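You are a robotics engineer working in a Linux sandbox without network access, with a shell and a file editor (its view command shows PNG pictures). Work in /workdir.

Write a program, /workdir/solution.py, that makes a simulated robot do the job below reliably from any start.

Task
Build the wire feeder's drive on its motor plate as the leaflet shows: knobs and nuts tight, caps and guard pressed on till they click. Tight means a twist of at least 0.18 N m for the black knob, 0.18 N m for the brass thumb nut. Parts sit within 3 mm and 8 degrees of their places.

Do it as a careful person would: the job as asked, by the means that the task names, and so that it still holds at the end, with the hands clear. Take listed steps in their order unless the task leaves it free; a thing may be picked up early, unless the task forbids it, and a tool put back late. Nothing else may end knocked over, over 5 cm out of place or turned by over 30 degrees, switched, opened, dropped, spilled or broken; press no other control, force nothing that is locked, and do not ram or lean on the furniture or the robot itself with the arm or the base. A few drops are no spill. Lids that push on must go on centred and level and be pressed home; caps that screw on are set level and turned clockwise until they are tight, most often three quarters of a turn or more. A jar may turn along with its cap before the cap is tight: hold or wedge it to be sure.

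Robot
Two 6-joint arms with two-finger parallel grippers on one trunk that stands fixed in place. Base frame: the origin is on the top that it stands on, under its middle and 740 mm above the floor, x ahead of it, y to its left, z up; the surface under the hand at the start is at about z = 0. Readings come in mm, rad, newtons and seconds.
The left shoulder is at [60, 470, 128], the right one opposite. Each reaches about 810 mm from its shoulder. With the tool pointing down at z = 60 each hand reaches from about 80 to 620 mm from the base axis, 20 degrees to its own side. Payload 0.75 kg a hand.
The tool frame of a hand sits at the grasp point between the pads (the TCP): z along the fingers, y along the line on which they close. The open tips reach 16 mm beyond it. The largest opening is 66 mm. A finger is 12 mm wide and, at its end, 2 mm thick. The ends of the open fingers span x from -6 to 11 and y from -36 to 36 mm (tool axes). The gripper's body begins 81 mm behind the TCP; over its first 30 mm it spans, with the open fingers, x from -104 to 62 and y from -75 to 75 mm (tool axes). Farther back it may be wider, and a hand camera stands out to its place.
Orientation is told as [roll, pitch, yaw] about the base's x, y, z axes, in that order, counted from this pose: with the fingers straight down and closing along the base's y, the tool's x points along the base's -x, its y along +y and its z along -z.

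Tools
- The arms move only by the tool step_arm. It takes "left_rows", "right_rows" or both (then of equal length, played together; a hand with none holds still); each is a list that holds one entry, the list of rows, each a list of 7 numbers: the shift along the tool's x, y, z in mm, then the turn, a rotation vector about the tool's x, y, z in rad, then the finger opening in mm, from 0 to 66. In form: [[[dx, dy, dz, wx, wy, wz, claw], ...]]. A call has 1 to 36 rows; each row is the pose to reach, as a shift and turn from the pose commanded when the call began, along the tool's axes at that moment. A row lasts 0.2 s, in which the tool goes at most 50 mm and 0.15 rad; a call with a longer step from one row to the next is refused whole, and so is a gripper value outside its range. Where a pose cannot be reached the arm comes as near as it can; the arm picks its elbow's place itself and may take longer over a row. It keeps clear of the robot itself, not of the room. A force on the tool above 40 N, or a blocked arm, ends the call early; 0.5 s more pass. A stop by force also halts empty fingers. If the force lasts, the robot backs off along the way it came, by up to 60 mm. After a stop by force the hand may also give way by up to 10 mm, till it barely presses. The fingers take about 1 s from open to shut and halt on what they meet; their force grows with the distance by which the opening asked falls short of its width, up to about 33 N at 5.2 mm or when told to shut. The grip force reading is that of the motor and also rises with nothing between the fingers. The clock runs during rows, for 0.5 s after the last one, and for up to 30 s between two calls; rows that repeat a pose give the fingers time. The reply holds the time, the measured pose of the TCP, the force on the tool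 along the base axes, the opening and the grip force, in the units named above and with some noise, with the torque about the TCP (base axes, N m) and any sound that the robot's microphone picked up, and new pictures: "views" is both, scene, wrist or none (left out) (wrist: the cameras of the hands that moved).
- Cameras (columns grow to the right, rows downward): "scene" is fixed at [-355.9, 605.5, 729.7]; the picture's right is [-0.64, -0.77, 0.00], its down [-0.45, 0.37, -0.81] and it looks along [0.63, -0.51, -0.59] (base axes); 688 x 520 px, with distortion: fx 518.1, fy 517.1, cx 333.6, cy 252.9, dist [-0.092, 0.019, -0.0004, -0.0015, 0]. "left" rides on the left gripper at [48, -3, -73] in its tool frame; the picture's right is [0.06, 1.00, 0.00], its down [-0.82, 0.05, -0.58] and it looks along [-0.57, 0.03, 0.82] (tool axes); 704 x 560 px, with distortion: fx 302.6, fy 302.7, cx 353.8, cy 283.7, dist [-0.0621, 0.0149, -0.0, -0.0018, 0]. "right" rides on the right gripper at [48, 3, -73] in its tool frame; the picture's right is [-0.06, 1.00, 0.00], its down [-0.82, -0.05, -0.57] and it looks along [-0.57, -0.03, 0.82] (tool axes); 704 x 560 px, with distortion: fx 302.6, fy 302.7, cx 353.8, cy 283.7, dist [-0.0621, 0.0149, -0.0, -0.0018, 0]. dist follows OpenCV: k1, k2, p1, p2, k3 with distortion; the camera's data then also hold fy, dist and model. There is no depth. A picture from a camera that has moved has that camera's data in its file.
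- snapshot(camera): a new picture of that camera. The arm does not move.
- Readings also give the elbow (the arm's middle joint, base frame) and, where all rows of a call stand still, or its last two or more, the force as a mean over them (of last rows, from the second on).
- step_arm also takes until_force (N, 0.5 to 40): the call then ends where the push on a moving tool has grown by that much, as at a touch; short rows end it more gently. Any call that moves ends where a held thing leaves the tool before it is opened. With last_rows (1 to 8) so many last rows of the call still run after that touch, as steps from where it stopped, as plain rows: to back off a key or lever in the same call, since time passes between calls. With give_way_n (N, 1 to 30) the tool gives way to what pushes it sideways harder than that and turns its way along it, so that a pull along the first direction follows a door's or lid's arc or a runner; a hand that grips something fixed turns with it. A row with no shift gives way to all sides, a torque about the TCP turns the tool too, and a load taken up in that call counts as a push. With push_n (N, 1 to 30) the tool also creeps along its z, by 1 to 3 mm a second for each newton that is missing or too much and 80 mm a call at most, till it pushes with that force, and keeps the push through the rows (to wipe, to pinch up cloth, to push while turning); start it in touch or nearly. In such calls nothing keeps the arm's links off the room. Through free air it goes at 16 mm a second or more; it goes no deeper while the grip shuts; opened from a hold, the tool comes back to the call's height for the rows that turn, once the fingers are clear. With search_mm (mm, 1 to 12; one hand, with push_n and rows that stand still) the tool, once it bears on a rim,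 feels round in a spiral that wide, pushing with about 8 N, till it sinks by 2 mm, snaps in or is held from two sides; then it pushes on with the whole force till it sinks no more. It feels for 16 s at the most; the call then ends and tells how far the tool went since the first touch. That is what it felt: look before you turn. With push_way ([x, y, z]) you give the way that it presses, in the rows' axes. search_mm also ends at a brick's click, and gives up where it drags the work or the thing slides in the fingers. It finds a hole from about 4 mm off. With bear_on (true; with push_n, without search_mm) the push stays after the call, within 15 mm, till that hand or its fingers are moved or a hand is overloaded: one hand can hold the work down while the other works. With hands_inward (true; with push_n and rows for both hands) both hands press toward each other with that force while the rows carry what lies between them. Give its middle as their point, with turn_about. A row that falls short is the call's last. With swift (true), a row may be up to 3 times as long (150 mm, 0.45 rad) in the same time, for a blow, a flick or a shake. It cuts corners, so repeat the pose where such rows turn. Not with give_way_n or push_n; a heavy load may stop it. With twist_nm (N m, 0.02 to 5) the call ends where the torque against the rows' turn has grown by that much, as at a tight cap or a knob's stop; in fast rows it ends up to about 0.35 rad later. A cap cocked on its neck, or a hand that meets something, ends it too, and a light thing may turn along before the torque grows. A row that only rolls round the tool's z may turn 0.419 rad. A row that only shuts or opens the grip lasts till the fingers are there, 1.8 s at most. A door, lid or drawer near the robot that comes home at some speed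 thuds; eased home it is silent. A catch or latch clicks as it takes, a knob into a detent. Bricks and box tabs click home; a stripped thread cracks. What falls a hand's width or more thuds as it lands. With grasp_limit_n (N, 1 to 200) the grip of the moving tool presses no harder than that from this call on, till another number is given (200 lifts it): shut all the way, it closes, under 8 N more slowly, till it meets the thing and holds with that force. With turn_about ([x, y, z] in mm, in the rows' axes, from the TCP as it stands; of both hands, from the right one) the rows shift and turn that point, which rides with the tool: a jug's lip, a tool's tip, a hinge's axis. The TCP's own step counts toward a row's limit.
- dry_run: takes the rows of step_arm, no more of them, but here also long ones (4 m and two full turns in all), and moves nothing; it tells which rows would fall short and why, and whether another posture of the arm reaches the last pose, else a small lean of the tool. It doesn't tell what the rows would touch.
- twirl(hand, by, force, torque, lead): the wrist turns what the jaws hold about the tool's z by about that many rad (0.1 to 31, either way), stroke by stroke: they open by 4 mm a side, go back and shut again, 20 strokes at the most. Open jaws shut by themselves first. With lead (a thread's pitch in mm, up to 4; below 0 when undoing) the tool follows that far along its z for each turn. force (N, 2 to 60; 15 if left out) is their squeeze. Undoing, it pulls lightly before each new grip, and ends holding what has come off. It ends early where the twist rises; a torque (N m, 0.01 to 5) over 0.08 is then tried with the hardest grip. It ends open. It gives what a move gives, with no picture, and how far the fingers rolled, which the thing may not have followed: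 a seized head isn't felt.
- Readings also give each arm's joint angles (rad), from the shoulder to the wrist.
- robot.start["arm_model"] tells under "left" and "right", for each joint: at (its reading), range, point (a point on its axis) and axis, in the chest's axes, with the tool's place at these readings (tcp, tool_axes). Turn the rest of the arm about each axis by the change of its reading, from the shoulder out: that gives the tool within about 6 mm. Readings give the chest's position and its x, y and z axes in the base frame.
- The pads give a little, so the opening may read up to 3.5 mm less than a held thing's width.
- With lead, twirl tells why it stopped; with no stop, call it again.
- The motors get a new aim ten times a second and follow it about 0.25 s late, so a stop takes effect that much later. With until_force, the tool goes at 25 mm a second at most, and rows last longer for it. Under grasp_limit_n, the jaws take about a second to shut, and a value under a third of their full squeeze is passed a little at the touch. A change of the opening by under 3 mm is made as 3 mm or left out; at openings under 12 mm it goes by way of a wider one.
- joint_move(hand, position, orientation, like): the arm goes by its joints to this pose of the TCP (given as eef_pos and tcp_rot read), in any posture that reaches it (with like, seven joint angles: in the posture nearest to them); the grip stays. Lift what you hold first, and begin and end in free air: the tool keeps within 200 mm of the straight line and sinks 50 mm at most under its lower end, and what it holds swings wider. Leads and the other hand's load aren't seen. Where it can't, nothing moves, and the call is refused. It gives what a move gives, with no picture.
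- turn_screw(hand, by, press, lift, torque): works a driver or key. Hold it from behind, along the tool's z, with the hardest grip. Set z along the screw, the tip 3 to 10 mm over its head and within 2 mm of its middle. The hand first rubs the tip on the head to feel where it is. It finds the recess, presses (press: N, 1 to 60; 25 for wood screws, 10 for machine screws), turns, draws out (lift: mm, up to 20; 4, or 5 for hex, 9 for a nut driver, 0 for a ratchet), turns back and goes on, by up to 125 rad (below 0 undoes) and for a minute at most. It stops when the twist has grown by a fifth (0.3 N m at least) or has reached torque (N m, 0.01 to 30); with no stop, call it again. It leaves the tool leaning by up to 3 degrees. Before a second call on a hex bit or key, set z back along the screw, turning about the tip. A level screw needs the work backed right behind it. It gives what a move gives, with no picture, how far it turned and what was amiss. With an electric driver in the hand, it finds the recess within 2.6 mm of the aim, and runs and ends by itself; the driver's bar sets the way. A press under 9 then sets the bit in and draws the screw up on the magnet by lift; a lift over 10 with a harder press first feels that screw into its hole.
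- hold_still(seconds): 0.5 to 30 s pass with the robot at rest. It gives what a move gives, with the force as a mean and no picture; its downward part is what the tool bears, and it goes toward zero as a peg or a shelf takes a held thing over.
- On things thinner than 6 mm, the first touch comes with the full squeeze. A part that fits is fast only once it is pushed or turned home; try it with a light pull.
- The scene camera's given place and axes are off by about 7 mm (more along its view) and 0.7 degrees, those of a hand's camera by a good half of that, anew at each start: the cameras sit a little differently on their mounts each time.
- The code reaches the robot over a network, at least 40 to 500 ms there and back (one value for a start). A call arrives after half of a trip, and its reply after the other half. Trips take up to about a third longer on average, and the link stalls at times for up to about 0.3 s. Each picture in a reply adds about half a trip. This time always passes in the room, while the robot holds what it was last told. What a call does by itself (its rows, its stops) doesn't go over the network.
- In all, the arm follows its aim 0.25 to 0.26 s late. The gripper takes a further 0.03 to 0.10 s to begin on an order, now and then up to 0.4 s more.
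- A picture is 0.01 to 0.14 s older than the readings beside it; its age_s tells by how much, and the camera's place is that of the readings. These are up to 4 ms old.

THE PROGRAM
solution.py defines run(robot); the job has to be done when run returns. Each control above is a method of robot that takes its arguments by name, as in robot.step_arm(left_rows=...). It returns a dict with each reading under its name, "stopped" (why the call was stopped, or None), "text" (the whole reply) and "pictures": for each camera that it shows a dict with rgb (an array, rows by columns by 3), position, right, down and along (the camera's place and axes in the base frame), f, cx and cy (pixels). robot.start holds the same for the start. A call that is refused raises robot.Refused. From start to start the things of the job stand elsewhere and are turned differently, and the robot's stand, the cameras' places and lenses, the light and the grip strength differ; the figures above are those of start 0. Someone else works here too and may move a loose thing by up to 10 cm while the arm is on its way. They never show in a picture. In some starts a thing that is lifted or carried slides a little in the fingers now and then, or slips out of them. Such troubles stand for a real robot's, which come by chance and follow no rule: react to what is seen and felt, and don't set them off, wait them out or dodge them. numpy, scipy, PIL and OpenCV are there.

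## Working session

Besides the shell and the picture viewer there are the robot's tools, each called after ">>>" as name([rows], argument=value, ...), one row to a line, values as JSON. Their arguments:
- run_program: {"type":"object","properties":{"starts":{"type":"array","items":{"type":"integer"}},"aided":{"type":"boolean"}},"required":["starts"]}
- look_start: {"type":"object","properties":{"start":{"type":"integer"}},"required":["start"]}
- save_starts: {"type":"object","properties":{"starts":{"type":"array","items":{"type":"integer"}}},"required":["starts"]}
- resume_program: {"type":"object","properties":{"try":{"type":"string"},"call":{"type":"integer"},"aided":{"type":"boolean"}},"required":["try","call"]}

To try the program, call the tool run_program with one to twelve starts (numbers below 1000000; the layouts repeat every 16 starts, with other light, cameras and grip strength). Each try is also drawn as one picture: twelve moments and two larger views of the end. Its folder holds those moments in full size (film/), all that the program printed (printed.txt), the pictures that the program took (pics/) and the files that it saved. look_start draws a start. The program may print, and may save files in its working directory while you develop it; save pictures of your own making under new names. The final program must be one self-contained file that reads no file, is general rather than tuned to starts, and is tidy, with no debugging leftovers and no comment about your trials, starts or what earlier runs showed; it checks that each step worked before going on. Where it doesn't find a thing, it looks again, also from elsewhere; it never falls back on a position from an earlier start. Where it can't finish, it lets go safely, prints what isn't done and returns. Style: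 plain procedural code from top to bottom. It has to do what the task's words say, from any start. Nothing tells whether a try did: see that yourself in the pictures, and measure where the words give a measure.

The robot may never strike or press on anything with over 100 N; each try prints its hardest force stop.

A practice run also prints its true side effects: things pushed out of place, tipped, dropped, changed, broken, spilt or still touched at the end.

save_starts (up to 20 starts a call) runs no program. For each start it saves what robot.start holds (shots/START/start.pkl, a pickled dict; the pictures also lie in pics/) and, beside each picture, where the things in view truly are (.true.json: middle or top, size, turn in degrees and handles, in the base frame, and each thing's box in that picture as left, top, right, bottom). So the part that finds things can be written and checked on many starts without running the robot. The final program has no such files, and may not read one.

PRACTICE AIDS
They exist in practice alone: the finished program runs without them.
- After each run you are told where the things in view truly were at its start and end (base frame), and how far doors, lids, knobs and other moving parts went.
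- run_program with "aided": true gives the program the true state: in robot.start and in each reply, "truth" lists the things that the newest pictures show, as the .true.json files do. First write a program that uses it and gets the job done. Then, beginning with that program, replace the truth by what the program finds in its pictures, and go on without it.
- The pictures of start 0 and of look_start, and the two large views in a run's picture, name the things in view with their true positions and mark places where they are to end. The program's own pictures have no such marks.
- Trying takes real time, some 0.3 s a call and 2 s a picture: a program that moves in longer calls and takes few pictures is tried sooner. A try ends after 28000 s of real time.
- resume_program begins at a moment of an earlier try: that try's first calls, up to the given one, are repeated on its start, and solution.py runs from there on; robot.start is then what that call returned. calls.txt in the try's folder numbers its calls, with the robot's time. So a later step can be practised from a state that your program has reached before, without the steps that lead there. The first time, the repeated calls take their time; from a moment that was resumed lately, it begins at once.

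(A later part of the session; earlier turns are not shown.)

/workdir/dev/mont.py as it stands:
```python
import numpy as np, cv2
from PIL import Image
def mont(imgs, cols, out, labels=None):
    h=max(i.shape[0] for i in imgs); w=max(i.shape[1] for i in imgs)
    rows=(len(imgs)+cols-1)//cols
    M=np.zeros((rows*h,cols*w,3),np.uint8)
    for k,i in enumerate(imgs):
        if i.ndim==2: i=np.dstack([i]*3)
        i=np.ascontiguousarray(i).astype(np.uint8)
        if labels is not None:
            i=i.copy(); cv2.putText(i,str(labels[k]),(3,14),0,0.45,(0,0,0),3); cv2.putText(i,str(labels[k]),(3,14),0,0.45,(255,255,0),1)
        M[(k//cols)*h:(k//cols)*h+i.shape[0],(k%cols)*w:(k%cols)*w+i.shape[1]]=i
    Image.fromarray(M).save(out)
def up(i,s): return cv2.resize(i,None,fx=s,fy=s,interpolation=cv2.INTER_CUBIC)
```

```bash
cd /workdir; cat src/72_fasten.py src/75_plan.py src/22_parts.py
```

```text
# ---------------------------------------------------------------- screwing on and pressing home

LEAD = 1.25 / (2 * np.pi)
ROLL_END = 2.8
# The twist to be read at rest: well over the 0.18 N m asked for, as the wrist's friction is read with it.
TIGHT = 0.3


def roll(hand, angle, step, rest=0, **options):
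    """Sets the claw, then rolls the wrist (clockwise above 0). Returns whether it ran through, and how far it rolled."""
    before = joints_now(hand)[5]
    angles = np.r_[np.linspace(0, angle, 2 + int(abs(angle) / step)), np.full(rest, angle)]
    free = send(hand, np.outer(angles, (0, 0, 0, 0, 0, 1)), **options)
    say('  roll', angle, joints_now(hand)[5] - before, tool_now(hand)[:3, 3], read(hand, 'width'), 'M%.3f' % read(hand, 'moment')[2], read(hand, 'contact_force'))  # dev
    return free, joints_now(hand)[5] - before


def new_grip(hand, kind, place, wrist, within):
    """Opens, rolls the wrist to this angle, and brings the fingers to their grip on the part at this pose."""
    hand["claw"] = kind["width"] + 12
    roll(hand, wrist - joints_now(hand)[5], 0.41)
    yaw = yaw_of(inverse(place) @ tool_now(hand) @ DOWN)
    settle(hand, place @ grasp_on(kind, yaw), within, 4)
    hand["claw"] = 0.0


def tighten(hand):
    """Turns on in small steps with the hardest grip, as long as that holds. True once the twist stays above TIGHT."""
    width, twist = set_claw(hand, 0, grasp_limit_n=200), 0.0
    for _ in range(12):
        if twist >= TIGHT or read(hand, "width") < width - 1.2 or not holding(hand):
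            break
        step = 0.14 if twist < 0.12 else 0.07
        roll(hand, step, step, rest=2)
        twist = read(hand, "moment")[2]
    return twist >= TIGHT


def screw_on(hand, tool):
    """Turns the held part, which stands on its thread, till it is tight; tool is the pose with the part home."""
    kind, home = hand["held"]["kind"], tool @ hand["held"]["place"]
    left = tool_now(hand)[2, 3] - tool[2, 3]
    start = dict(push_n=4.0)
    for _ in range(14):
        free, turned = roll(hand, ROLL_END - joints_now(hand)[5], 0.41, twist_nm=0.12, grasp_limit_n=15, **start)
        if start:
            relax(hand)
        start = {}
        left -= LEAD * turned
        if holding(hand) and (not free or left < -2):
            new_grip(hand, kind, raised(home, max(left, 0) - 1), min(joints_now(hand)[5], 1.0), 1.0)
            if tighten(hand):
                return True
        if not holding(hand):
            return False
        new_grip(hand, kind, raised(home, max(left, 0)), -ROLL_END, 1.8)
    return False


def press_down(hand):
    """Pushes along the fingers till a click is heard."""
    for force in (24.0, 30.0):
        if "snap" not in hand["heard"]:
            send(hand, still(8), push_n=force)
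            say('  press', tool_now(hand)[:3, 3], read(hand, 'contact_force'), hand['heard'])  # dev
    relax(hand)
    return "snap" in hand["heard"]


def press_with_tips(job, hand, kind, place):
    """Presses on the top of a part that stands at this pose, with the fingers shut."""
    yaw = yaw_of(inverse(place) @ tool_now(hand) @ DOWN)
    tool = place @ pose((*kind["grip"][:2], kind["height"])) @ upright(0, 0, 0, yaw) @ pose((-2, 0, -16))
    set_claw(hand, 0)
    if settle(hand, raised(tool, 6), 1.0, 4):
        touch_down(hand, tool)
        press_down(hand)
    back_off(hand, 30)
    set_claw(hand, OPEN)
    return "snap" in hand["heard"]


def fasten(job, hand, kind, tool):
    """Makes the held part fast on its seat as its kind calls for, and lets go. True if that was felt or heard."""
    home = tool @ hand["held"]["place"]
    fast = screw_on(hand, tool) if kind in THREADED else kind not in PRESSED or press_down(hand)
    let_go(job, hand, kind["width"])
    return fast or (kind in PRESSED and press_with_tips(job, hand, kind, home))


# ---------------------------------------------------------------- choosing the hand and the grasp

GOOD_ENOUGH = -4.5
LEANS = [[(0, 0)], [(pitch, roll) for pitch in (-0.2, 0, 0.2) for roll in (-0.1, 0, 0.1)],
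         [(pitch, roll) for pitch in (-0.65, -0.4, 0.4, 0.65) for roll in (-0.1, 0, 0.1)]]


def ways_to_seat(job, seat):
    """All (rating, hand, grasp, pose on the plate) for this seat; for a round part the grasp's yaw is of no account."""
    kind, ways = seat["kind"], []
    for hand in job["hands"].values():
        for yaw in grasp_yaws(kind) if kind["keyed"] else [0.0]:
            grasp = grasp_on(kind, yaw)
            ways += [(rating, hand, grasp, place) for rating, place in seat_options(job, hand, seat, grasp)[:1]]
    best = max((way[0] for way in ways), default=0)
    return [way for way in ways if way[0] > best - 1.5]


def plan_direct(job, part, ways):
    """The best (rating, hand, grasp, pose on the plate) that takes the part from the table to its seat, or None."""
    plans = []
    for rating, hand, grasp, place in ways:
        if part["kind"]["keyed"]:
            first = rate_pick(job, hand, part, grasp)
            plans += [] if first is None else [(rating + first, hand, grasp, place)]
        else:
            plans += [(rating + first, hand, other, place @ grasp @ inverse(other))
                      for first, other in pick_options(job, hand, part)[:1]]
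    best = max(plans, key=lambda plan: plan[0], default=None)
    return best if best and best[0] > max(way[0] for way in ways) + GOOD_ENOUGH else None


def free_spots(job, kind, hands):
    """Places on the table with room for such a part that all these hands reach, best first."""
    spots = lattice(200, 440, 0, 20) + (280, 0, 0)
    reach = np.array([np.linalg.norm((spots - hand["shoulder"])[:, :2], axis=1) for hand in hands])
    within = (reach.max(0) < 570) & (reach.min(0) > 250)
    spots, reach = spots[within], reach.max(0)[within]
    room = np.full(len(spots), kind["size"] / 2 + 35)
    for shape, place in obstacles(job):
        points = carry(inverse(place), spots + (0, 0, 4))
        for body in shape["bodies"]:
            if carry(place, body["corners"])[:, 2].min() < 45:
                under = np.c_[points[:, :2], np.clip(points[:, 2], *np.sort(body["corners"][:, 2])[[0, -1]])]
                room = np.minimum(room, (under @ body["planes"][:, :3].T + body["planes"][:, 3]).max(1))
    merit = room - 0.15 * np.maximum(reach, 480) - 0.01 * np.linalg.norm(spots - job["plate"][:3, 3], axis=1)
    return spots[np.argsort(-merit)]


def plan_spot(job, hand, ways):
    """A pose on the table, as upright as can be, to which the hand can bring its part and from which it can go on."""
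    held, things = hand["held"], obstacles(job)
    kind, grasp, width = held["kind"], inverse(held["place"]), held["width"] + 10
    spots = free_spots(job, kind, [hand, *(way[1] for way in sorted(ways, key=lambda way: -way[0])[:1])])
    for tip in (0, 0.1, 0.2, 0.3, 0.45, 0.6, 0.9, 1.2, 1.57, 1.9, 2.3, np.pi):
        lie = pose(rotation=tip * unit(np.cross(grasp[:3, 2], (0, 0, -1)))) @ pose(-kind["middle"])
        lie = raised(lie, -lowest([(kind["shape"], lie)]))
        if lowest(hand_bodies(lie @ grasp, width)) < -1 or lowest([(PALM, lie @ grasp)]) < 6:
            continue
        plans = []
        for spot in spots[:200:2]:
            for yaw in np.radians(np.arange(0, 360, 30)):
                place = flat(*spot, yaw) @ lie
                rating = rate(hand, place @ grasp, width, things, 12.0)
                if rating is not None:
                    facing = 3 * unit(place[:2, 2]) @ unit((hand["shoulder"] - spot)[:2]) * (tip > 0.3)
                    plans.append((rating + clearance([(kind["shape"], place)], things, 15.0) - 15 + facing, place))
            if sum(rating > 2.5 * (tip > 0.3) for rating, _ in plans) > 10:
                break
        places = [place for rating, place in sorted(plans, key=lambda plan: -plan[0])[:25] if rating > -12]
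        if places:
            direct = (place for place in places if not tip and plan_direct(job, dict(kind=kind, place=place), ways))
            return next(direct, places[0])
    return None


def plan_pick(job, part):
    """The hand and the grasp that take the part best, leaning if need be; both None if there is none."""
    picks = []
    for leans in LEANS:
        picks += [(rating, hand, grasp) for hand in job["hands"].values()
                  for rating, grasp in pick_options(job, hand, part, leans)[:1]]
        if picks and max(pick[0] for pick in picks) > GOOD_ENOUGH:
            break
    return max(picks, key=lambda pick: pick[0], default=(0, None, None))[1:]


def put_down(job, hand, ways):
    """Sets the held part down on a free spot, from where one of these ways leads to its seat. Returns its pose or None."""
    held = hand["held"]
    for _ in range(4):
        place = plan_spot(job, hand, ways) if holding(hand) else None
        if place is None or not travel(job, hand, raised(place, 50) @ inverse(held["place"])):
            continue
        view = look(hand)
        if not holding(hand):
            break
        see_held(view)
        take_stock(job, view)
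        tool = place @ inverse(held["place"])
        say('put_down', hand['name'], twist_of(place), tilt_of(place), tilt_of(tool @ DOWN))  # dev
        if (clearance(hand_bodies(tool, held["width"] + 10, held), obstacles(job), 3.0) < 2 or joint_room(hand, tool) < 0
                or lowest([(PALM, tool)]) < 3):
            continue
        if glide(hand, raised(tool, 14), 8.0) and holding(hand):
            touch_down(hand, raised(tool, -5), 5.0)
        if not holding(hand):
            break
        place = tool_now(hand) @ held["place"]
        job["last_seen"][held["kind"]["name"]] = carry(place, held["kind"]["middle"]) * (1, 1, 0)
        let_go(job, hand, held["width"])
        return place
    return None


# The axes of a part along which the fingers may close on it.
ROUND, ACROSS_X, ACROSS_Y, ACROSS_Z = (1, 1, 0), (1, 0, 0), (0, 1, 0), (0, 0, 1)


def bore(radius, *heights, y=0.0):
    """The outlines of a hole underneath and at these heights."""
    return [circle(radius, z, y=y) for z in (-0.01, *heights)]


def make_pinch(grip, axes, width):
    return dict(grip=np.array(grip, float), axes=np.array(axes, float), width=width)


def make_kind(name, solids, colours, pinches, marks=(), coats=(), period=0.0, ends=((0, 0, 0),), start=0.0):
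    """A kind of part, with its origin under its axis.

    colours: one for each solid; marks: outlines and coats: coloured areas on top;
    pinches: (point, axes, width); the first is the fingertips' place when it is mounted, the others are for a fallen part;
    period: the turn after which it looks the same (0 for round parts); ends: the points that have to meet the seat;
    start: how far over its seat it rests till it is turned or pressed.
    """
    shape = make_shape(solids, marks, spacing=1.2)
    low, high = shape["corners"].min(0), shape["corners"].max(0)
    return dict(name=name, shape=shape, solids=list(zip(solids, colours)), coats=coats, **make_pinch(*pinches[0]),
                pinches=[make_pinch(*pinch) for pinch in pinches[1:]], bite=0.5 if pinches[0][1] == ROUND else 2.0,
                period=period, keyed=len(ends) > 1, ends=np.array(ends, float), start=start,
                height=high[2], middle=(low + high) / 2, half=(high - low) / 2, size=(high - low).max())


def round_pinches(*places):
    """Pinches across the axis, at these (z, width)."""
    return [((0, 0, z), ROUND, width) for z, width in places]


def wheel_kind(name, colour, radius, thickness, hub, height):
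    pinches = round_pinches((thickness + 3.5, 2 * hub), (thickness / 2, 2 * radius - 3), (height - 4.5, 2 * hub))
    return make_kind(name, [lathe((radius, 0), (radius, thickness)), lathe((hub, thickness), (hub, height))],
                     [colour] * 2, pinches, bore(4.1, height))


def roll_kind(name, colour, ring_colour, radius, bevel, outer, inner, bore):
    rings = [circle(size, 12) for size in (outer, inner, bore)]
    return make_kind(name, [lathe((radius - bevel, 0), (radius, bevel), (radius, 12 - bevel), (radius - bevel, 12))], [colour],
                     round_pinches((4.5, 2 * radius), (6, 2 * radius)), rings, [(rings[0], ring_colour), (rings[1], colour)])


def guide_kind(name, colour, spouts, period):
    back, front = np.vstack(spouts)[:, 0].min(), np.vstack(spouts)[:, 0].max()
    pinches = [*(((0, 0, z), ACROSS_Y, 13.6) for z in (15, 19, 8)), (((back + front) / 2, 0, 15.5), ACROSS_X, front - back),
               ((0, 0, 13.5), ACROSS_Z, 26.9)]
    return make_kind(name, [block((-8.8, 8.8), (-6.75, 6.75), (0, 26.9)), *spouts], [colour] * (1 + len(spouts)), pinches,
                     period=period, ends=((9, 0, 0), (-9, 0, 0)))


def end_guide_kind(name, colour, nozzle):
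    return guide_kind(name, colour, [spout(15.7, (nozzle, 8.9), (1.6, 24.2)), spout(15.7, (4.2, -8.9), (4.2, -15.6)),
                                     spout(15.7, (6, -15.6), (6, -21.7))], 2 * np.pi)


ARM_LENGTH, ARM_SWING = 45.0, np.radians(19.6)
GEAR = wheel_kind("white gear", "white", 24.4, 9.7, 7.6, 22)
PINION = wheel_kind("brass pinion", "brass", 15.0, 9.0, 7.1, 20)
INLET = end_guide_kind("blue inlet guide", "blue", 3.4)
MIDDLE = guide_kind("black middle guide", "dark", [spout(15.3, (3.6, 8.9 * end), (1.5, 18 * end)) for end in (1, -1)], np.pi)
OUTLET = end_guide_kind("brass outlet guide", "brass", 2.6)
DRIVE_ROLL = roll_kind("yellow drive roll", "dark", "brass", 18.7, 1.9, 15.5, 11.6, 9.3)
PRESSURE_ROLL = roll_kind("silver pressure roll", "silver", "dark", 18.3, 1.5, 15.0, 11.6, 6.3)
KNOB = make_kind("black knob", [lathe((10.2, 0), (10.2, 14.7)), lathe((14.1, 14.7), (14.1, 26.2), (12.4, 28), corners=8)],
                 ["dark"] * 2, round_pinches((18, 25.4), (20.5, 26), (6, 20.4)), bore(4.2), period=np.pi / 4, start=8.0)
NUT = make_kind("brass thumb nut", [lathe((8.1, 0), (8.1, 7.3)), lathe((12.7, 7.3), (12.7, 17.4), (10.4, 18))],
                ["brass"] * 2, round_pinches((10, 25.4), (12.5, 25.4)), bore(4.3, 18), start=8.6)
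CAP = make_kind("red cap", [lathe((9, 0), (9, 12.3), (5.2, 13.5), (1, 14))], ["red"], round_pinches((4.5, 18), (6.5, 18)),
                bore(3.0), start=0.8)
ARM = make_kind("green pressure arm",
                [lathe((11, 0), (11, 22.8)), block((0, ARM_LENGTH), (-7.4, 7.4), (0, 8.7)),
                 lathe((12.3, 0), (12.3, 9.1), x=ARM_LENGTH), lathe((5, 9.1), (5, 22.8), x=ARM_LENGTH, corners=16),
                 lathe((2.8, 22.8), (2.8, 31), x=ARM_LENGTH, corners=12)], ["green"] * 3 + ["silver"] * 2,
                [*round_pinches((12.5, 22), (17, 22), (6, 22)), ((22, 0, 4.4), ACROSS_Y, 14.8),
                 ((ARM_LENGTH, 0, 4.5), ROUND, 24.6), ((22, 0, 4.4), ACROSS_Z, 8.7)],
                bore(4.3, 22.8), period=2 * np.pi, ends=((0, 0, 0), (ARM_LENGTH / 2, 0, 0)))
GUARD = make_kind("orange gear guard",
                  [block((-17.4, 2.4), (-61.8, 61.8), (0, 23.3)), block((2.4, 12.9), (-13.8, 13.8), (20.5, 23.3)),
                   *(lathe((6.1, 0), (6.1, 23.9), y=y, corners=24) for y in (60, -60)),
                   block((-13, 0.9), (-13.4, 13.4), (23.3, 35))], ["orange"] * 5,
                  [((-6.05, 0, 26.5), ACROSS_X, 13.9), ((-6.05, 0, 31), ACROSS_X, 13.9), ((-6.05, 0, 31), ACROSS_Y, 26.8),
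                   *(((-7.5, y, 12), axes, width) for y in (25, -25) for axes, width in ((ACROSS_X, 19.8), (ACROSS_Z, 23.3)))],
                  [circle(4.1, 23.95, y=y, corners=16) for y in (60, -60)],
                  period=2 * np.pi, ends=((0, 60, 0), (0, -60, 0)), start=1.5)
KINDS = (GEAR, PINION, INLET, MIDDLE, OUTLET, DRIVE_ROLL, KNOB, ARM, NUT, PRESSURE_ROLL, CAP, GUARD)
GUIDES, THREADED, PRESSED, REVERSIBLE = (INLET, MIDDLE, OUTLET), (KNOB, NUT), (CAP, GUARD), (DRIVE_ROLL, PRESSURE_ROLL)


def seat(kind, spot, side=1, z=0.0, yaw=0.0):
    return dict(kind=kind, place=flat(spot[0], side * spot[1], z, yaw), side=side)


def leaflet_steps():
    """The parts' places on the plate, step by step. Rolls and caps ride on the arms, and their places follow them."""
    pin = np.array(ARM_POST) - ARM_LENGTH * np.array([np.sin(ARM_SWING), np.cos(ARM_SWING)])
    sides = (1, -1)
    return [[*(seat(GEAR, GEAR_POST, side) for side in sides), seat(PINION, PINION_POST)],
            [seat(MIDDLE, POCKET, 0, yaw=np.pi / 2), seat(INLET, POCKET, 1, yaw=-np.pi / 2),
             seat(OUTLET, POCKET, -1, yaw=np.pi / 2)],
            [seat(DRIVE_ROLL, GEAR_POST, side, 10.0) for side in sides],
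            [seat(KNOB, GEAR_POST, side, 22.0) for side in sides],
            [seat(ARM, ARM_POST, side, yaw=-side * (np.pi / 2 + ARM_SWING)) for side in sides],
            [seat(NUT, ARM_POST, side, 23.6) for side in sides],
            [seat(PRESSURE_ROLL, pin, side, 10.0) for side in sides],
            [seat(CAP, pin, side, 22.8) for side in sides],
            [seat(GUARD, GUARD_PIN, 0)]]
```

```bash
cd /workdir; cat src/78_stray.py; cat dev/harness.py dev/f.sh dev/g.sh dev/ed.py dev/tr.py dev/stiff.py
```

```text
# ---------------------------------------------------------------- parts that have fallen or been moved

def add_clues(job, view, kind):
    """Adds a map to the view: up to 1 where it shows this kind's colours and nothing known has them, -1 at other colours."""
    back, colours = inverse(study(job, view)["camera"]), main_colours(kind)
    parts = [(part["kind"], back @ part["place"]) for part in job["loose"] if surplus(job, part["kind"]) <= 0]
    parts += [(seat["kind"], back @ job["plate"] @ seat["place"]) for seat in job["mounted"]]
    view["blockers"] += [(other["shape"], place, 0.0) for other, place in parts]
    shares = colour_shares(view["tints"], 1.0)
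    pale = bool(colours & {"white", "silver"})
    share = np.max([0.7 * pale * shares["dark"], *(shares[colour] for colour in colours)], 0)
    deck = hidden_pixels(view, [(DECK, back @ job["plate"], -1.0)])
    alike = [(other["shape"], place, 3.5) for other, place in parts if pale or colours & main_colours(other)]
    bare = deck & ~hidden_pixels(view, [(other["shape"], place, 3.0) for other, place in parts] + fingers_in(view, 3.0))
    if bare.sum() > 200:
        unlike = np.abs(view["tints"] - np.median(view["tints"][bare], 0)) / (0.45, 0.05, 0.07)
        share = np.where(deck, share * np.clip(2 * unlike.max(2) - 1, 0, 1), share)
    if pale or "dark" in colours:
        alike.append((POSTS, back @ job["plate"], 1.5))
    known = hidden_pixels(view, alike) | ~(view["free"] | deck) | hidden_pixels(view, fingers_in(view, 2.0))
    view["clues"] = np.where(known, np.minimum(2 * share - 1, 0), 2 * share - 1).astype(np.float32)
    return view


def clue_peaks(job, views, kind, middle=None):
    """The places on the table and over the plate where these views show the most clues, the best first."""
    peaks = []
    for height in (10.0, PLATE_HEIGHT + 10, PLATE_HEIGHT + 22, PLATE_HEIGHT + 34):
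        grid = np.stack(np.meshgrid(np.arange(-120, 700, 4.0), np.arange(-660, 660, 4.0), height), -1)[:, :, 0]
        over_plate = (np.abs(carry(inverse(job["plate"]), grid)[..., :2]) < (66, 104)).all(2)
        maps, weights = [], []
        for view in views:
            seen = carry(inverse(view["camera"]), grid)
            spots, distance = pixels(view, seen), np.linalg.norm(seen, axis=2)
            weights.append(in_frame(view, spots) & (seen[..., 2] > 0.45 * distance) & (distance < 480))
            clues = sample(cv2.blur(np.maximum(view["clues"], 0), (3, 3)), spots) * weights[-1]
            maps.append(np.sqrt(cv2.GaussianBlur(clues, (0, 0), 1.5) + 0.003))
        heap = np.sum(np.multiply(maps, weights), 0) / (np.sum(weights, 0) + 0.5)
        heap = cv2.GaussianBlur(heap ** 2, (0, 0), kind["size"] / 24) * (over_plate == (height > PLATE_HEIGHT))
        if middle is not None:
            heap *= np.exp(-((grid - middle)[..., :2] ** 2).sum(2) / 110.0 ** 2)
        top = (heap == cv2.dilate(heap, np.ones((7, 7)))) & (heap > 0.05)
        peaks += zip(heap[top], grid[top])
    places = []
    for strength, place in sorted(peaks, key=lambda peak: -peak[0]):
        if all(np.linalg.norm(place - other) > 35 for other in places):
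            say('  peak', place, strength) if len(places) < 4 else None  # dev
            places.append(place)
    return places


def ways_to_lie(kind):
    """Rotations spread over all the ways in which such a part may lie."""
    count = 90 if kind["keyed"] else 200
    spins = np.arange(0, kind["period"], np.pi / 9) if kind["keyed"] else [0.0]
    return [Rotation.from_euler("ZYZ", (2.4 * number, np.arccos(1 - 2 * number / (count - 1)), spin)).as_matrix()
            for number in range(count) for spin in spins]


def cover_clues(views, kind, place, shifts):
    """After the best of these shifts: the area of the clues under the part's outline, its pose, and the outline's area."""
    covered, area, cell = 0.0, 0.0, kind["size"] ** 0.5 / 3.5
    for view in views:
        back = inverse(view["camera"])
        middle = carry(back, carry(place, kind["middle"]) + np.vstack([np.zeros(3), shifts]))
        step = cell * view["f"] / middle[0, 2]
        outlines = [pixels(view, carry(back @ place, corners)) / step for corners, colour in kind["solids"]
                    if colour == kind["solids"][0][1]]
        corner = np.vstack(outlines).min(0)
        canvas = np.zeros((np.ptp(np.vstack(outlines), axis=0)[::-1] + 2).astype(int), np.uint8)
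        for outline in outlines:
            cv2.fillConvexPoly(canvas, cv2.convexHull(np.round(16 * (outline - corner)).astype(np.int32)), 1, shift=4)
        spots, moves = step * (corner + np.argwhere(canvas)[:, ::-1]), pixels(view, middle)
        spots = np.float32(spots + (moves[1:] - moves[0])[:, None])
        covered += cv2.remap(view["near clues"], spots, None, cv2.INTER_NEAREST).sum(1) * cell ** 2
        area += spots.shape[1] * cell ** 2
    return covered.max(), pose(shifts[covered.argmax()]) @ place, area


def fit_views(views, kind, place):
    """Fits a part's pose to the edges of all these views, each of which may be a little off. Also gives the support."""
    shape, place = join_shapes([(kind["shape"], pose(-kind["middle"]))]), place @ pose(kind["middle"])
    for play_room, reaches in ((0.15, (6, 4, 3)), (0.08, (4, 3, 2)), (0.015, (3, 2, 1.5))):
        doubt = np.array([2.5, 2.5, 2.5, play_room, play_room, play_room if kind["period"] else 0.001])
        weight, pull, supports = 0.2 * np.diag(1 / doubt ** 2), 0, []
        for view in views:
            guess = inverse(view["camera"]) @ place
            start, _ = shift_shape(view, shape, guess, lattice(2, 2, 2, 1.0), view["blockers"])
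            seen, support, told = fit_shape(view, shape, guess, doubt, reaches, view["blockers"], start)
            scale = whitener(told, [1.5, 1.5, 1.5, 0.02, 0.02, 0.02])
            weight, pull = weight + scale.T @ scale, pull + scale.T @ scale @ twist_of(inverse(guess) @ seen)
            supports.append(support)
        step = np.linalg.solve(weight, pull)
        place = place @ pose(step[:3], step[3:])
    return place @ pose(-kind["middle"]), np.mean(sorted(supports)[len(views) // 3:])


def same_lie(kind, place, other):
    change = inverse(place) @ other
    return tilt_of(change) < 0.45 and (not kind["keyed"] or abs(wrap(yaw_of(change), kind["period"])) < 0.45)


def fit_stray(job, views, kind, spot, guesses):
    """A record of the part that lies in any way near this spot, or at one of the guessed poses; None if none shows."""
    for view in views:
        depth = carry(inverse(view["camera"]), spot)[2] - 12
        view["near clues"] = cv2.GaussianBlur(view["clues"] * ~hidden_pixels(view, view["blockers"], depth), (0, 0), 1.5)
    span = max(9, kind["size"] / 5)
    tries = [cover_clues(views, kind, pose(spot, lie) @ pose(-kind["middle"]), lattice(span, span, span, span / 2))
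             for lie in ways_to_lie(kind)]
    starts = []
    for _, place, _ in sorted(tries, key=lambda found: -found[0]):
        if len(starts) < 14 and not any(same_lie(kind, place, other) for other in starts):
            starts.append(place)
    fits = []
    for place in starts:
        best = cover_clues(views, kind, place, lattice(6, 6, 6, 2.0))
        for step in np.vstack([size * sign * np.eye(3) for size in (0.2, 0.1, 0.05) for sign in (1, -1)]):
            turned = best[1] @ pose(kind["middle"], step) @ pose(-kind["middle"])
            best = max(best, cover_clues(views, kind, turned, lattice(1.5, 1.5, 1.5, 1.5)), key=lambda found: found[0])
        fits.append(fit_views(views, kind, best[1]))
    level = max((found for found in tries if tilt_of(found[1]) < 0.01), key=lambda found: found[0])[1]
    level = raised(level, PLATE_HEIGHT * (spot[2] > PLATE_HEIGHT) - level[2, 3])
    fits += [fit_views(views, kind, place) for place in (cover_clues(views, kind, level, lattice(9, 9, 0, 1.5))[1], *guesses)]
    covers = [cover_clues(views, kind, place, lattice(1, 1, 1, 1.0)) for place, _ in fits]
    area, parts = np.median([cover[2] for cover in covers]), []
    for (place, support), cover in zip(fits, covers):
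        if kind in REVERSIBLE and place[2, 2] < 0:
            place = place @ pose((0, 0, kind["height"]), (np.pi, 0, 0))
        body = [(kind["shape"], place)]
        sunk = -min(lowest(body) + 3, clearance(body, obstacles(job), 0.0) + 3, 0)
        parts.append(dict(kind=kind, place=place, colour=cover[0] / area, support=support, clarity=9.0, checked=True,
                          merit=cover[0] / area + support - 0.03 * sunk + 0.08 * (tilt_of(place) < 0.14)))
    parts.sort(key=lambda part: -part["merit"])
    say('  stray', kind['name'], middle_of(parts[0]), [(round(np.degrees(tilt_of(p['place']))), round(p['colour'], 2), round(p['support'], 2), round(p['merit'], 2)) for p in parts[:3]])  # dev
    note('stray', kind['name'], spot, guesses, parts[0]['place'], _plain(job))  # dev
    return parts[0] if parts[0]["merit"] > 0.6 and shows_well(kind, parts[0]["support"] + 0.08) else None


def clue_views(job, kind, spot, distance):
    """Pictures of this spot from three sides, with their clues."""
    views = []
    for _ in range(3):
        view = view_spot(job, spot, distance, slant=-0.35)
        views += [add_clues(job, view, kind)] if view else []
    return views


def inspect(job, seat, spot):
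    """Looks closely round this spot for a part for the seat. Returns its record, or None."""
    kind, home = seat["kind"], job["plate"] @ seat["place"]
    for _ in range(2):
        views = clue_views(job, kind, spot, 150.0 + kind["size"] / 4)
        peaks = clue_peaks(job, views, kind, spot) if views else []
        near_home = np.linalg.norm((spot - home[:3, 3])[:2]) < 40
        if not views or not (peaks or near_home):
            return None
        aim, spot = spot, peaks[0] if peaks else carry(home, kind["middle"])
        if np.linalg.norm(aim - spot) < 45:
            break
    return fit_stray(job, views, kind, spot, [raised(home, height) for height in (0, kind["start"] + 4) if near_home])


def search(job, seat):
    """Looks for a missing part where it was last, round there, on the plate and all over. Returns its record, or None."""
    kind = seat["kind"]

    def spots():
        last = job["last_seen"].get(kind["name"])
        if last is not None:
            over_plate = (np.abs(carry(inverse(job["plate"]), last)[:2]) < (62, 100)).all()
            last = last + (0, 0, 10 + PLATE_HEIGHT * over_plate)
            yield last
            yield from clue_peaks(job, clue_views(job, kind, last, 270.0), kind)[:2]
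        yield from clue_peaks(job, clue_views(job, kind, job["plate"][:3, 3], 230.0), kind)[:2]
        for stations in (STATIONS, OTHER_STATIONS):
            yield from clue_peaks(job, [add_clues(job, view, kind) for view in survey(job, stations)], kind)[:3]

    for spot in spots():
        say('search', kind['name'], spot)  # dev
        part = inspect(job, seat, spot)
        if part:
            job["loose"] = [other for other in job["loose"] if surplus(job, other["kind"]) <= 0 or not same_spot(part, other)]
            return part
    return None


def plan_rescue(job, part):
    """The (hand, pinch, tool pose) that takes a fallen part, or None.

    On the table it is taken from as near its top as can be; among the things on the plate, from above.
    """
    kind, place = part["kind"], part["place"]
    body, options = (kind["shape"], place), []
    for pinch in kind["pinches"]:
        for yaw in np.radians(np.arange(0, 360, 6)):
            askew = skew(pinch, place, yaw)
            for pitch in np.arange(-0.9, 0.91, 0.075) if askew < 0.45 else ():
                tool = upright(*carry(place, pinch["grip"]), yaw, pitch) @ pose((-2, 0, -12))
                lift = max(0, 2 - lowest(hand_bodies(tool, pinch["width"])[1:]))
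                angle = np.arccos(np.clip(-tool[:3, 2] @ place[:3, 2], -1, 1))
                slant = 0.5 * angle + 5 * abs(pitch) if on_plate(place) else angle + 5 * max(angle - 0.8, 0)
                options.append((slant + 6 * askew + 0.6 * lift + 3 * misses_near(job, tool), pinch, raised(tool, lift)))
    things, best = obstacles(job) + [body], (-np.inf, None)
    for cost, pinch, tool in sorted(options, key=lambda option: option[0]):
        if 0.5 - cost < best[0]:
            break
        for hand in job["hands"].values():
            ratings = [rate(hand, drawn_back(tool, way), pinch["width"] + 10, things, 4.5) for way in (0, 20)]
            if None not in ratings and min(ratings) - cost > best[0] and ease(hand, clear_of(kind, place, tool, 30)) > 0:
                if clearance(hand_bodies(tool, pinch["width"] + 4), things, 0.0) > -1:
                    best = min(ratings) - cost, (hand, pinch, tool)
    say('rescue', kind['name'], best[0], best[1] and (best[1][0]['name'], best[1][1]['grip'], best[1][1]['width'], round(tilt_of(best[1][2] @ DOWN), 2)))  # dev
    return best[1]


def rescue(job, part, ways):
    """Takes a fallen part and sets it on the table as nearly upright as the hand can."""
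    kind, place, plan = part["kind"], part["place"], plan_rescue(job, part)
    job["last_seen"][kind["name"]] = middle_of(part) * (1, 1, 0)
    if plan is None:
        return
    hand, pinch, tool = plan
    job["loose"].append(part)
    clear_way(job, hand)
    hand["claw"] = opening = widest_opening(pinch["width"], tool, obstacles(job))
    there = travel(job, hand, clear_of(kind, place, tool, 30))
    strike(job, part)
    if there and close_on(job, hand, kind, pinch, place, tool):
        put_down(job, hand, ways)
    else:
        job["missed"].append(tool)
        set_claw(hand, opening)
        back_off(hand, 40)


# ---- development harness (not part of the final program)
import pickle as _pickle, time as _time, traceback as _tb, types as _types
_LOG, _NOTES, _SAID = [], [], []
def note(*a, **k):
    _NOTES.append((len(_LOG), a, k))
def say(*a):
    _SAID.append(' '.join(map(str, ['[%d]' % (len(_LOG) - 1 + globals().get('OFFSET', 0)), *[np.round(x, 2) if isinstance(x, (float, np.ndarray, np.floating)) else x for x in a]])).replace('np.float64', '').replace('array', ''))
def _strip(r):
    r = dict(r)
    if r.get('pictures'): r['pictures'] = {h: {k: (cv2.imencode('.png', v)[1] if k == 'rgb' else v) for k, v in p.items()} for h, p in r['pictures'].items()}
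    return r
_run = run
def run(robot):
    np.set_printoptions(suppress=True, precision=2, linewidth=200)
    proxy = _types.SimpleNamespace(start=robot.start, Refused=robot.Refused)
    _LOG.append(('start', {}, _strip(robot.start)))
    def wrapped(name):
        def call(**kw):
            r = getattr(robot, name)(**kw)
            _LOG.append((name, kw, _strip(r)))
            if r.get('stopped'): say('STOPPED', name, str(r['stopped'])[:150].replace('the force on the tool changed by as much as was asked', 'touch').split('; the commanded')[0])
            more = [l[:250] for l in r['text'].split('\n') if not l.startswith(('left_', 'right_', 'chest', 't:')) and 'joints allow' not in l and l.strip()]
            more = [l for l in more if l[:100] != str(r.get('stopped'))[:100]]
            if more: say('TEXT', more)
            return r
        return call
    for name in ('step_arm', 'snapshot', 'dry_run', 'twirl', 'hold_still', 'joint_move'):
        setattr(proxy, name, wrapped(name))
    t0 = _time.process_time()
    try:
        _run(proxy)
    except Exception:
        print(_tb.format_exc()[-1500:])
    print('cpu', round(_time.process_time() - t0), '|', '; '.join(l[:60] for l in _SAID if any(w in l for w in ('LOST', 'SLID', 'search', 'not inserted', 'False', 'blocked', 'thud', 'crack')))[:900])
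    open('said.txt', 'w').write('\n'.join(_SAID) + '\n')
    _pickle.dump((_LOG, _NOTES), open('log.pkl', 'wb'))
def _plain(job):
    def part(p): return dict(p, kind=p['kind']['name'])
    return dict(plate=job['plate'], leaflet=job['leaflet'], loose=[part(p) for p in job['loose']], mounted=[part(p) for p in job['mounted']],
                hands={n: dict(flaws=h['flaws'], mount=h['mount'], claw=h['claw'], held=h['held'] and part(h['held'])) for n, h in job['hands'].items()})
def dump(job):
    note('state', _plain(job))
def restore(robot, state):
    note('offset', OFFSET)
    by = {k['name']: k for k in KINDS}
    def part(p): return dict(p, kind=by[p['kind']])
    hands, last_seen = {}, {}
    for n, h in state['hands'].items():
        side = 1 if n == 'left' else -1
        hands[n] = dict(h, robot=robot, name=n, side=side, reading=robot.start, backed=np.zeros(6), heard='', last_seen=last_seen, shoulder=np.array([60.0, 470.0 * side, 128.0]), held=h['held'] and part(h['held']))
    return dict(hands=hands, last_seen=last_seen, sightings=[], viewpoints=[], missed=[], plate=state['plate'], leaflet=state['leaflet'], loose=[part(p) for p in state['loose']], mounted=[part(p) for p in state['mounted']])
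if 'STATE' in globals():
    def new_job(robot): return restore(robot, STATE)
    def prepare(job): return True
#!/bin/bash
# f.sh RUN [first] [last]: short log; V=1 keeps the fine lines
awk -F'[][]' -v a=${2:-0} -v b=${3:-99999} '$2>=a && $2<=b' /workdir/runs/$1*/said.txt | grep -v "  plate \[" | grep -v "roll -5" | grep -v "): touch$" | grep -v "since the first touch" | grep -v "stops so far" | grep -v "  peak" | { if [ -z "$V" ]; then grep -v "] *width" | grep -Ev "^\[[0-9]+\] +(held|offset|roll|lined|down|examine|at grip|slid\?.*[0-9] *$|TRUTH)"; else cat; fi; } | sed -E 's/  +/ /g; s/\[ /[/g; s/STOPPED step_arm stopped in row [0-9]+/STOP/; s/[()]//g; s/(\.[0-9])[0-9]/\1/g' | cut -c1-${W:-110}
#!/bin/bash
# g.sh RUN [first] [last]: only the unusual lines
/workdir/dev/f.sh "$@" | grep -Ev "direct|True True|\] pick |shift (left|right)|put_down|torque grew|heard: snap|\] press|felt|jumped|look_at"
import glob
def path(p): return glob.glob('/workdir/src/'+p+'*')[0]
def sub(p,a,b):
    p=path(p); s=open(p).read(); assert a in s,(p,a); open(p,'w').write(s.replace(a,b))
def cut(p,start,end,new):
    p=path(p); s=open(p).read(); a=s.index(start); b=s.index(end,a) if end else len(s); open(p,'w').write(s[:a]+new+s[b:])
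from core import *
LOG,N=load(sys.argv[1]); off=offset_of(N); h=sys.argv[2]
S=[a[1] for n,a,k in N if a[0]=='state'][0]
hand=dict(S['hands'][h],name=h,shoulder=np.array([60,470*(1 if h=='left' else -1),128.]))
for c in range(int(sys.argv[3]),int(sys.argv[4])+1):
    name,kw,r=LOG[c-off]; hand['reading']=r
    rows=kw.get(h+'_rows',[[]])[0]
    print(c,name[:4],len(rows),np.array(rows[-1]) if rows else '',{k:v for k,v in kw.items() if 'rows' not in k},'->',tool_now(hand)[:3,3],read(hand,'width'),read(hand,'contact_force'),r['t'],str(r['stopped'] or '')[:20],r.get('heard',''))
def build(job):
    for hand in job['hands'].values():
        clear_way(job, hand)
        spot = carry(job['plate'], (ARM_POST[0], hand['side'] * ARM_POST[1], 25 + 16))
        tool = upright(*spot, -0.6 * hand['side'])
        hand['claw'] = 30
        travel(job, hand, raised(tool, 30)); settle(hand, raised(tool, 20), 1.0, 4); glide(hand, tool)
        set_claw(hand, 0)
        def rep(tag): say(tag, tool_now(hand)[:3, 3], read(hand, 'contact_force'), read(hand, 'moment'), hand['reading']['t'])
        rep('grip')
        for axis, size in ((0, 6), (1, 6), (2, 4), (3, 0.03), (4, 0.03)):
            for k in (1, 1, -1, -1, -1, -1, 1, 1):
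                send(hand, [np.eye(6)[axis] * size * k] * 3); note('K', hand['name'], axis, size * k); rep('K%d' % axis)
        for off in ((12, 12, 0), (-12, 0, 6)):
            send(hand, [np.r_[off, 0, 0, 0]] * 3); rep('off')
            send(hand, still(5), give_way_n=1.0); rep('gave')
            send(hand, still(10), give_way_n=1.0); rep('gave')
        send(hand, still(8), push_n=15.0); rep('push')
        send(hand, still(5), give_way_n=1.0); rep('gave')
        set_claw(hand, 30); rep('open')
        back_off(hand, 40); rep('back')
    return []
```

```bash
cd /workdir/dev; ls ../runs | tail -40; V=1 W=160 ./f.sh 029_start44 495 512; python3 tr.py 029_start44 right 500 510 2>&1 | cut -c1-220; python3 tr.py 029_start44 left 500 510 2>&1 | cut -c1-220; cat core.py
```

```text
008_start25
008_start3
008_start7
009_start3
010_start3
011_start3
012_start3
013_start0
014_start0
015_start0
016_start0
017_start3
018_start0
018_start3
018_start5
019_start2
020_start2
021_start2
022_start4
023_start3
023_start9
024_start4
025_start4
026_start4
027_start4
028_start18
028_start21
028_start24
029_start32
029_start33
029_start35
029_start36
029_start38
029_start39
029_start41
029_start42
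029_start43
029_start44
029_start45
029_start46
[496] at grip [0.1 0.3 -0.4] 0.8
[497] width 37.3 36.6
[500] held [0.1, 0.0, -0.2, 0.0, 0.4, -0.0] 0.8 0.8
[500] offset [-0.4 -0.7 31.1 -0.0 0.9 0.3]
[502] lined [0.1 0.4 30.3]
[503] down [0.3 0.1 1.3] [-0.7, -0.6, 0.5]
[506] felt [-0.5 -0.4 0.3] [7.6, -4.4, 8.9]
[507] held [0.3, 0.0, -0.6, -0.3, 0.0, 0.0] 0.7 0.8
[507] slid? [0.3, 0.1, -0.6, -1.1, 0.1, 0.0] 0.7 
[507] offset [0.0 0.1 0.9 -1.3 -0.0 -3.5 ]
[508] jumped [-6.7 3.8 -1.5]
[511] examine silver pressure roll [-0.4, -0.1, 1.1, -0.2, -0.7, -0.0, 0.8] [-0.2, -0.1, 1.5, -0.3, -1.1, -0.0, 0.8] [0.5, -0.1, 2.0, 0.4, -4.4, 0.0, 0.7]
[511] mounted? silver pressure roll True True
[511] direct left 0.8 0.4
500 step 1 [0. 0. 0. 0. 0. 0. 0.] {'views': 'wrist'} -> [247.48 -78.92 110.85] 35.8 [0.2, 0.9, 0.5] 1459.5  
501 step 7 [-1.42  0.36  2.27  0.01 -0.02 -0.    0.  ] {} -> [247.1  -79.21 108.13] 35.8 [-0.3, 0.8, 0.9] 1462.2  
502 step 7 [-0.51 -0.05 -0.61 -0.   -0.   -0.    0.  ] {} -> [246.8  -78.51 110.07] 35.8 [0.6, 0.5, 1.1] 1464.3  
503 step 14 [-2.37 -0.67 34.19  0.   -0.   -0.01  0.  ] {'until_force': 7.0} -> [246.97 -78.8   81.09] 35.8 [-0.7, -0.6, 0.5] 1467.6 stopped in row 13 (r 
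504 step 10 [0. 0. 0. 0. 0. 0. 0.] {'push_n': 6.0} -> [247.2  -78.62  81.09] 35.8 [-0.5, -1.3, 6.5] 1470.3  
505 step 3 [0. 0. 0. 0. 0. 0. 0.] {'push_n': 10.0, 'search_mm': 3.0} -> [246.14 -79.51  80.13] 35.8 [6.8, -3.9, 7.1] 1487.2  
506 step 7 [0. 0. 0. 0. 0. 0. 0.] {'give_way_n': 1.0} -> [246.04 -79.41  80.14] 35.8 [7.6, -4.4, 8.9] 1489.4  
507 step 1 [0. 0. 0. 0. 0. 0. 0.] {'views': 'wrist'} -> [246.03 -79.43  80.11] 35.8 [7.2, -3.9, 8.4] 1490.3  
508 step 1 [ 0.   0.   0.   0.   0.   0.  43.6] {} -> [239.28 -75.63  78.54] 43.3 [7.6, 0.0, 3.9] 1492.1  
509 step 5 [ 10.46  -2.49 -19.2    0.03   0.01   0.04  43.6 ] {} -> [238.56 -77.23  81.57] 43.3 [3.9, 2.3, -1.2] 1493.8  
510 step 6 [ 11.21   0.18 -38.37   0.01   0.01   0.02  43.6 ] {} -> [236.91 -78.82 121.04] 43.7 [-0.9, 0.1, -1.4] 1495.7  
500 step 0  {'views': 'wrist'} -> [326.35 450.66 197.16] 66.0 [1.0, -0.6, -0.2] 1459.5  
501 step 0  {} -> [326.25 450.75 197.16] 66.0 [0.7, 0.4, 0.4] 1462.2  
502 step 0  {} -> [326.15 450.75 197.16] 66.0 [0.6, 0.0, -1.3] 1464.3  
503 step 0  {'until_force': 7.0} -> [326.05 450.65 197.25] 66.0 [-0.4, 0.3, -0.2] 1467.6 stopped in row 13 (r 
504 step 0  {'push_n': 6.0} -> [326.05 450.65 197.25] 66.0 [0.4, 0.0, -0.7] 1470.3  
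505 step 0  {'push_n': 10.0, 'search_mm': 3.0} -> [325.95 450.55 197.36] 66.0 [0.1, -0.4, 0.3] 1487.2  
506 step 0  {'give_way_n': 1.0} -> [325.95 450.55 197.36] 66.0 [0.5, -0.6, -0.1] 1489.4  
507 step 0  {'views': 'wrist'} -> [325.95 450.55 197.36] 66.0 [0.0, 0.3, -0.3] 1490.3  
508 step 0  {} -> [325.95 450.55 197.36] 66.0 [-0.7, -0.4, 0.4] 1492.1  
509 step 0  {} -> [325.95 450.45 197.36] 66.0 [-0.8, 0.3, -0.1] 1493.8  
510 step 0  {} -> [325.95 450.45 197.36] 66.0 [-0.7, -0.5, 0.6] 1495.7  
import glob, pickle, sys, time, json, types
def note(*a, **k): pass
def _plain(job): return None
def say(*a): print(*[np.round(x, 2) if isinstance(x, (float, np.ndarray, np.floating)) else x for x in a])
for _f in sorted(glob.glob('/workdir/src/[0-9]*.py')):
    exec(compile(open(_f).read(), _f, 'exec'))
from mont import mont, up
np.set_printoptions(suppress=True, precision=2, linewidth=170, legacy="1.25")
DEG=np.array([1,1,1,57.3,57.3,57.3])
def draw(view, items, box=None, s=3, blockers=(), pad=12):
    """items: list of (shape, place)"""
    E=[seen_edges(view,sh,pl,blockers) for sh,pl in items]
    U=[pixels(view,carry(pl,e[0])) for (sh,pl),e in zip(items,E)]
    if box is None:
        a=np.vstack(U) if U else []; box=np.r_[a.min(0)-pad,a.max(0)+pad].astype(int) if len(a) else (0,0,704,560)
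    x0,y0,x1,y1=max(box[0],0),max(box[1],0),box[2],box[3]
    if s>50: s=s/max(x1-x0,y1-y0)
    im=up(np.ascontiguousarray(np.clip(view['rgb'][y0:y1,x0:x1]*view.get('gain',1),0,255).astype(np.uint8)),s)
    for u,e in zip(U,E):
        for (x,y),w in zip(u,e[2]):
            cv2.circle(im,(int(round((x-x0+0.5)*s-0.5)),int(round((y-y0+0.5)*s-0.5))),1 if s>2.5 else 0,(255,0,255) if w>0.9 else (0,255,255),-1)
    return im
def load(run):
    d=glob.glob(f'/workdir/runs/*{run}*')[-1] if not run.startswith('/') else run
    LOG,NOTES=pickle.load(open(d+'/log.pkl','rb'))
    return LOG,NOTES
def full(r):
    r=dict(r)
    if r.get('pictures'): r['pictures']={h:{k:(cv2.imdecode(v,1) if k=='rgb' else v) for k,v in p.items()} for h,p in r['pictures'].items()}
    return r
def hands_of(LOG,flaws=None):
    rb=types.SimpleNamespace(start=full(LOG[0][2])); H={h:new_hand(rb,h,{}) for h in ('left','right')}
    for h in flaws or (): H[h]['flaws']=flaws[h]
    return H
def view_at(LOG,i,H):
    r=full(LOG[i][2]); h=[k for k in r['pictures'] if k!='scene'][0]; H[h]['reading']=r
    return view_of(H[h],r['pictures'][h])
def offset_of(N): return ([a[1] for n,a,k in N if a[0]=='offset'] or [0])[0]
def pic(LOG,N,call):
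    r=full(LOG[call-offset_of(N)][2]); p=list(r['pictures'].values())[0]['rgb']
    return np.clip(p*(165/max(np.percentile(p[:230],70),10)),0,255).astype(np.uint8)
def job_at(LOG,N,call):
    off=offset_of(N); S=[a[1] for n,a,k in N if a[0]=='state' and n-1+off<=call]; st=S[-1]
    by={k['name']:k for k in KINDS}
    return job_from(st,LOG[call-off][2])
def job_from(st,reading):
    by={k['name']:k for k in KINDS}; H={}
    for n,h in st['hands'].items():
        side=1 if n=='left' else -1
        H[n]=dict(h,name=n,side=side,reading=reading,backed=np.zeros(6),heard='',last_seen={},shoulder=np.array([60.0,470.0*side,128.0]),held=None)
    part=lambda p: dict(p,kind=by[p['kind']])
    return dict(hands=H,last_seen={},sightings=[], viewpoints=[], missed=[],plate=st['plate'],leaflet=st['leaflet'],loose=[part(p) for p in st['loose']],mounted=[part(p) for p in st['mounted']])
def jv(LOG,N,call):
    job=job_at(LOG,N,call); return job,view_at(LOG,call-offset_of(N),job['hands'])
```

```bash
cd /workdir; grep -l "K0" runs/*/said.txt runs/*/printed.txt 2>/dev/null; cat src/10_geometry.py | head -90
```

```text
runs/025_start4/said.txt
import cv2
import numpy as np
from scipy.optimize import least_squares
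from scipy.spatial import ConvexHull
from scipy.spatial.transform import Rotation


# ---------------------------------------------------------------- poses (4 x 4, mm)

def turn(vector):
    return Rotation.from_rotvec(np.asarray(vector, float)).as_matrix()


def turn_of(matrix):
    return Rotation.from_matrix(matrix[:3, :3]).as_rotvec()


def pose(shift=(0, 0, 0), rotation=(0, 0, 0)):
    """A pose from a shift and a rotation vector or matrix."""
    result = np.eye(4)
    result[:3, :3] = turn(rotation) if np.ndim(rotation) == 1 else rotation
    result[:3, 3] = shift
    return result


def flat(x, y, z=0.0, yaw=0.0):
    return pose((x, y, z), (0, 0, yaw))


def inverse(frame):
    return pose(-frame[:3, :3].T @ frame[:3, 3], frame[:3, :3].T)


def carry(frame, points):
    return np.asarray(points, float) @ frame[:3, :3].T + frame[:3, 3]


def twist_of(frame):
    return np.r_[frame[:3, 3], turn_of(frame)]


def unit(vectors):
    vectors = np.asarray(vectors, float)
    return vectors / np.maximum(np.linalg.norm(vectors, axis=-1, keepdims=True), 1e-9)


def yaw_of(frame):
    return np.arctan2(frame[1, 0] - frame[0, 1], frame[0, 0] + frame[1, 1])


def tilt_of(frame):
    return np.arccos(np.clip(frame[2, 2], -1, 1))


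def levelled(frame):
    return flat(*frame[:3, 3], yaw_of(frame))


def wrap(angle, period=2 * np.pi):
    return (angle + period / 2) % period - period / 2


# ---------------------------------------------------------------- shapes made of convex solids

def circle(radius, z, x=0.0, y=0.0, corners=32):
    angles = np.arange(corners) * 2 * np.pi / corners
    return np.c_[x + radius * np.cos(angles), y + radius * np.sin(angles), np.full(corners, float(z))]


def lathe(*profile, x=0.0, y=0.0, corners=32):
    """The corners of an upright round solid with this profile of (radius, z)."""
    return np.vstack([circle(radius, z, x, y, corners) for radius, z in profile])


def spout(z, *profile, corners=12):
    """The corners of a round solid that lies along x at height z; profile is of (radius, x)."""
    return lathe(*profile, corners=corners)[:, [2, 0, 1]] + (0, 0, z)


def block(xs, ys, zs):
    return np.array([(x, y, z) for x in xs for y in ys for z in zs], float)


def along_lines(starts, ends, spacing):
    """Evenly spread points on the lines, their directions, and the line that each lies on."""
    counts = np.maximum(1, np.round(np.linalg.norm(ends - starts, axis=1) / spacing)).astype(int)
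    line = np.repeat(np.arange(len(counts)), counts)
    share = np.concatenate([(np.arange(count) + 0.5) / count for count in counts])
    return starts[line] + (ends - starts)[line] * share[:, None], unit(ends - starts)[line], line
```

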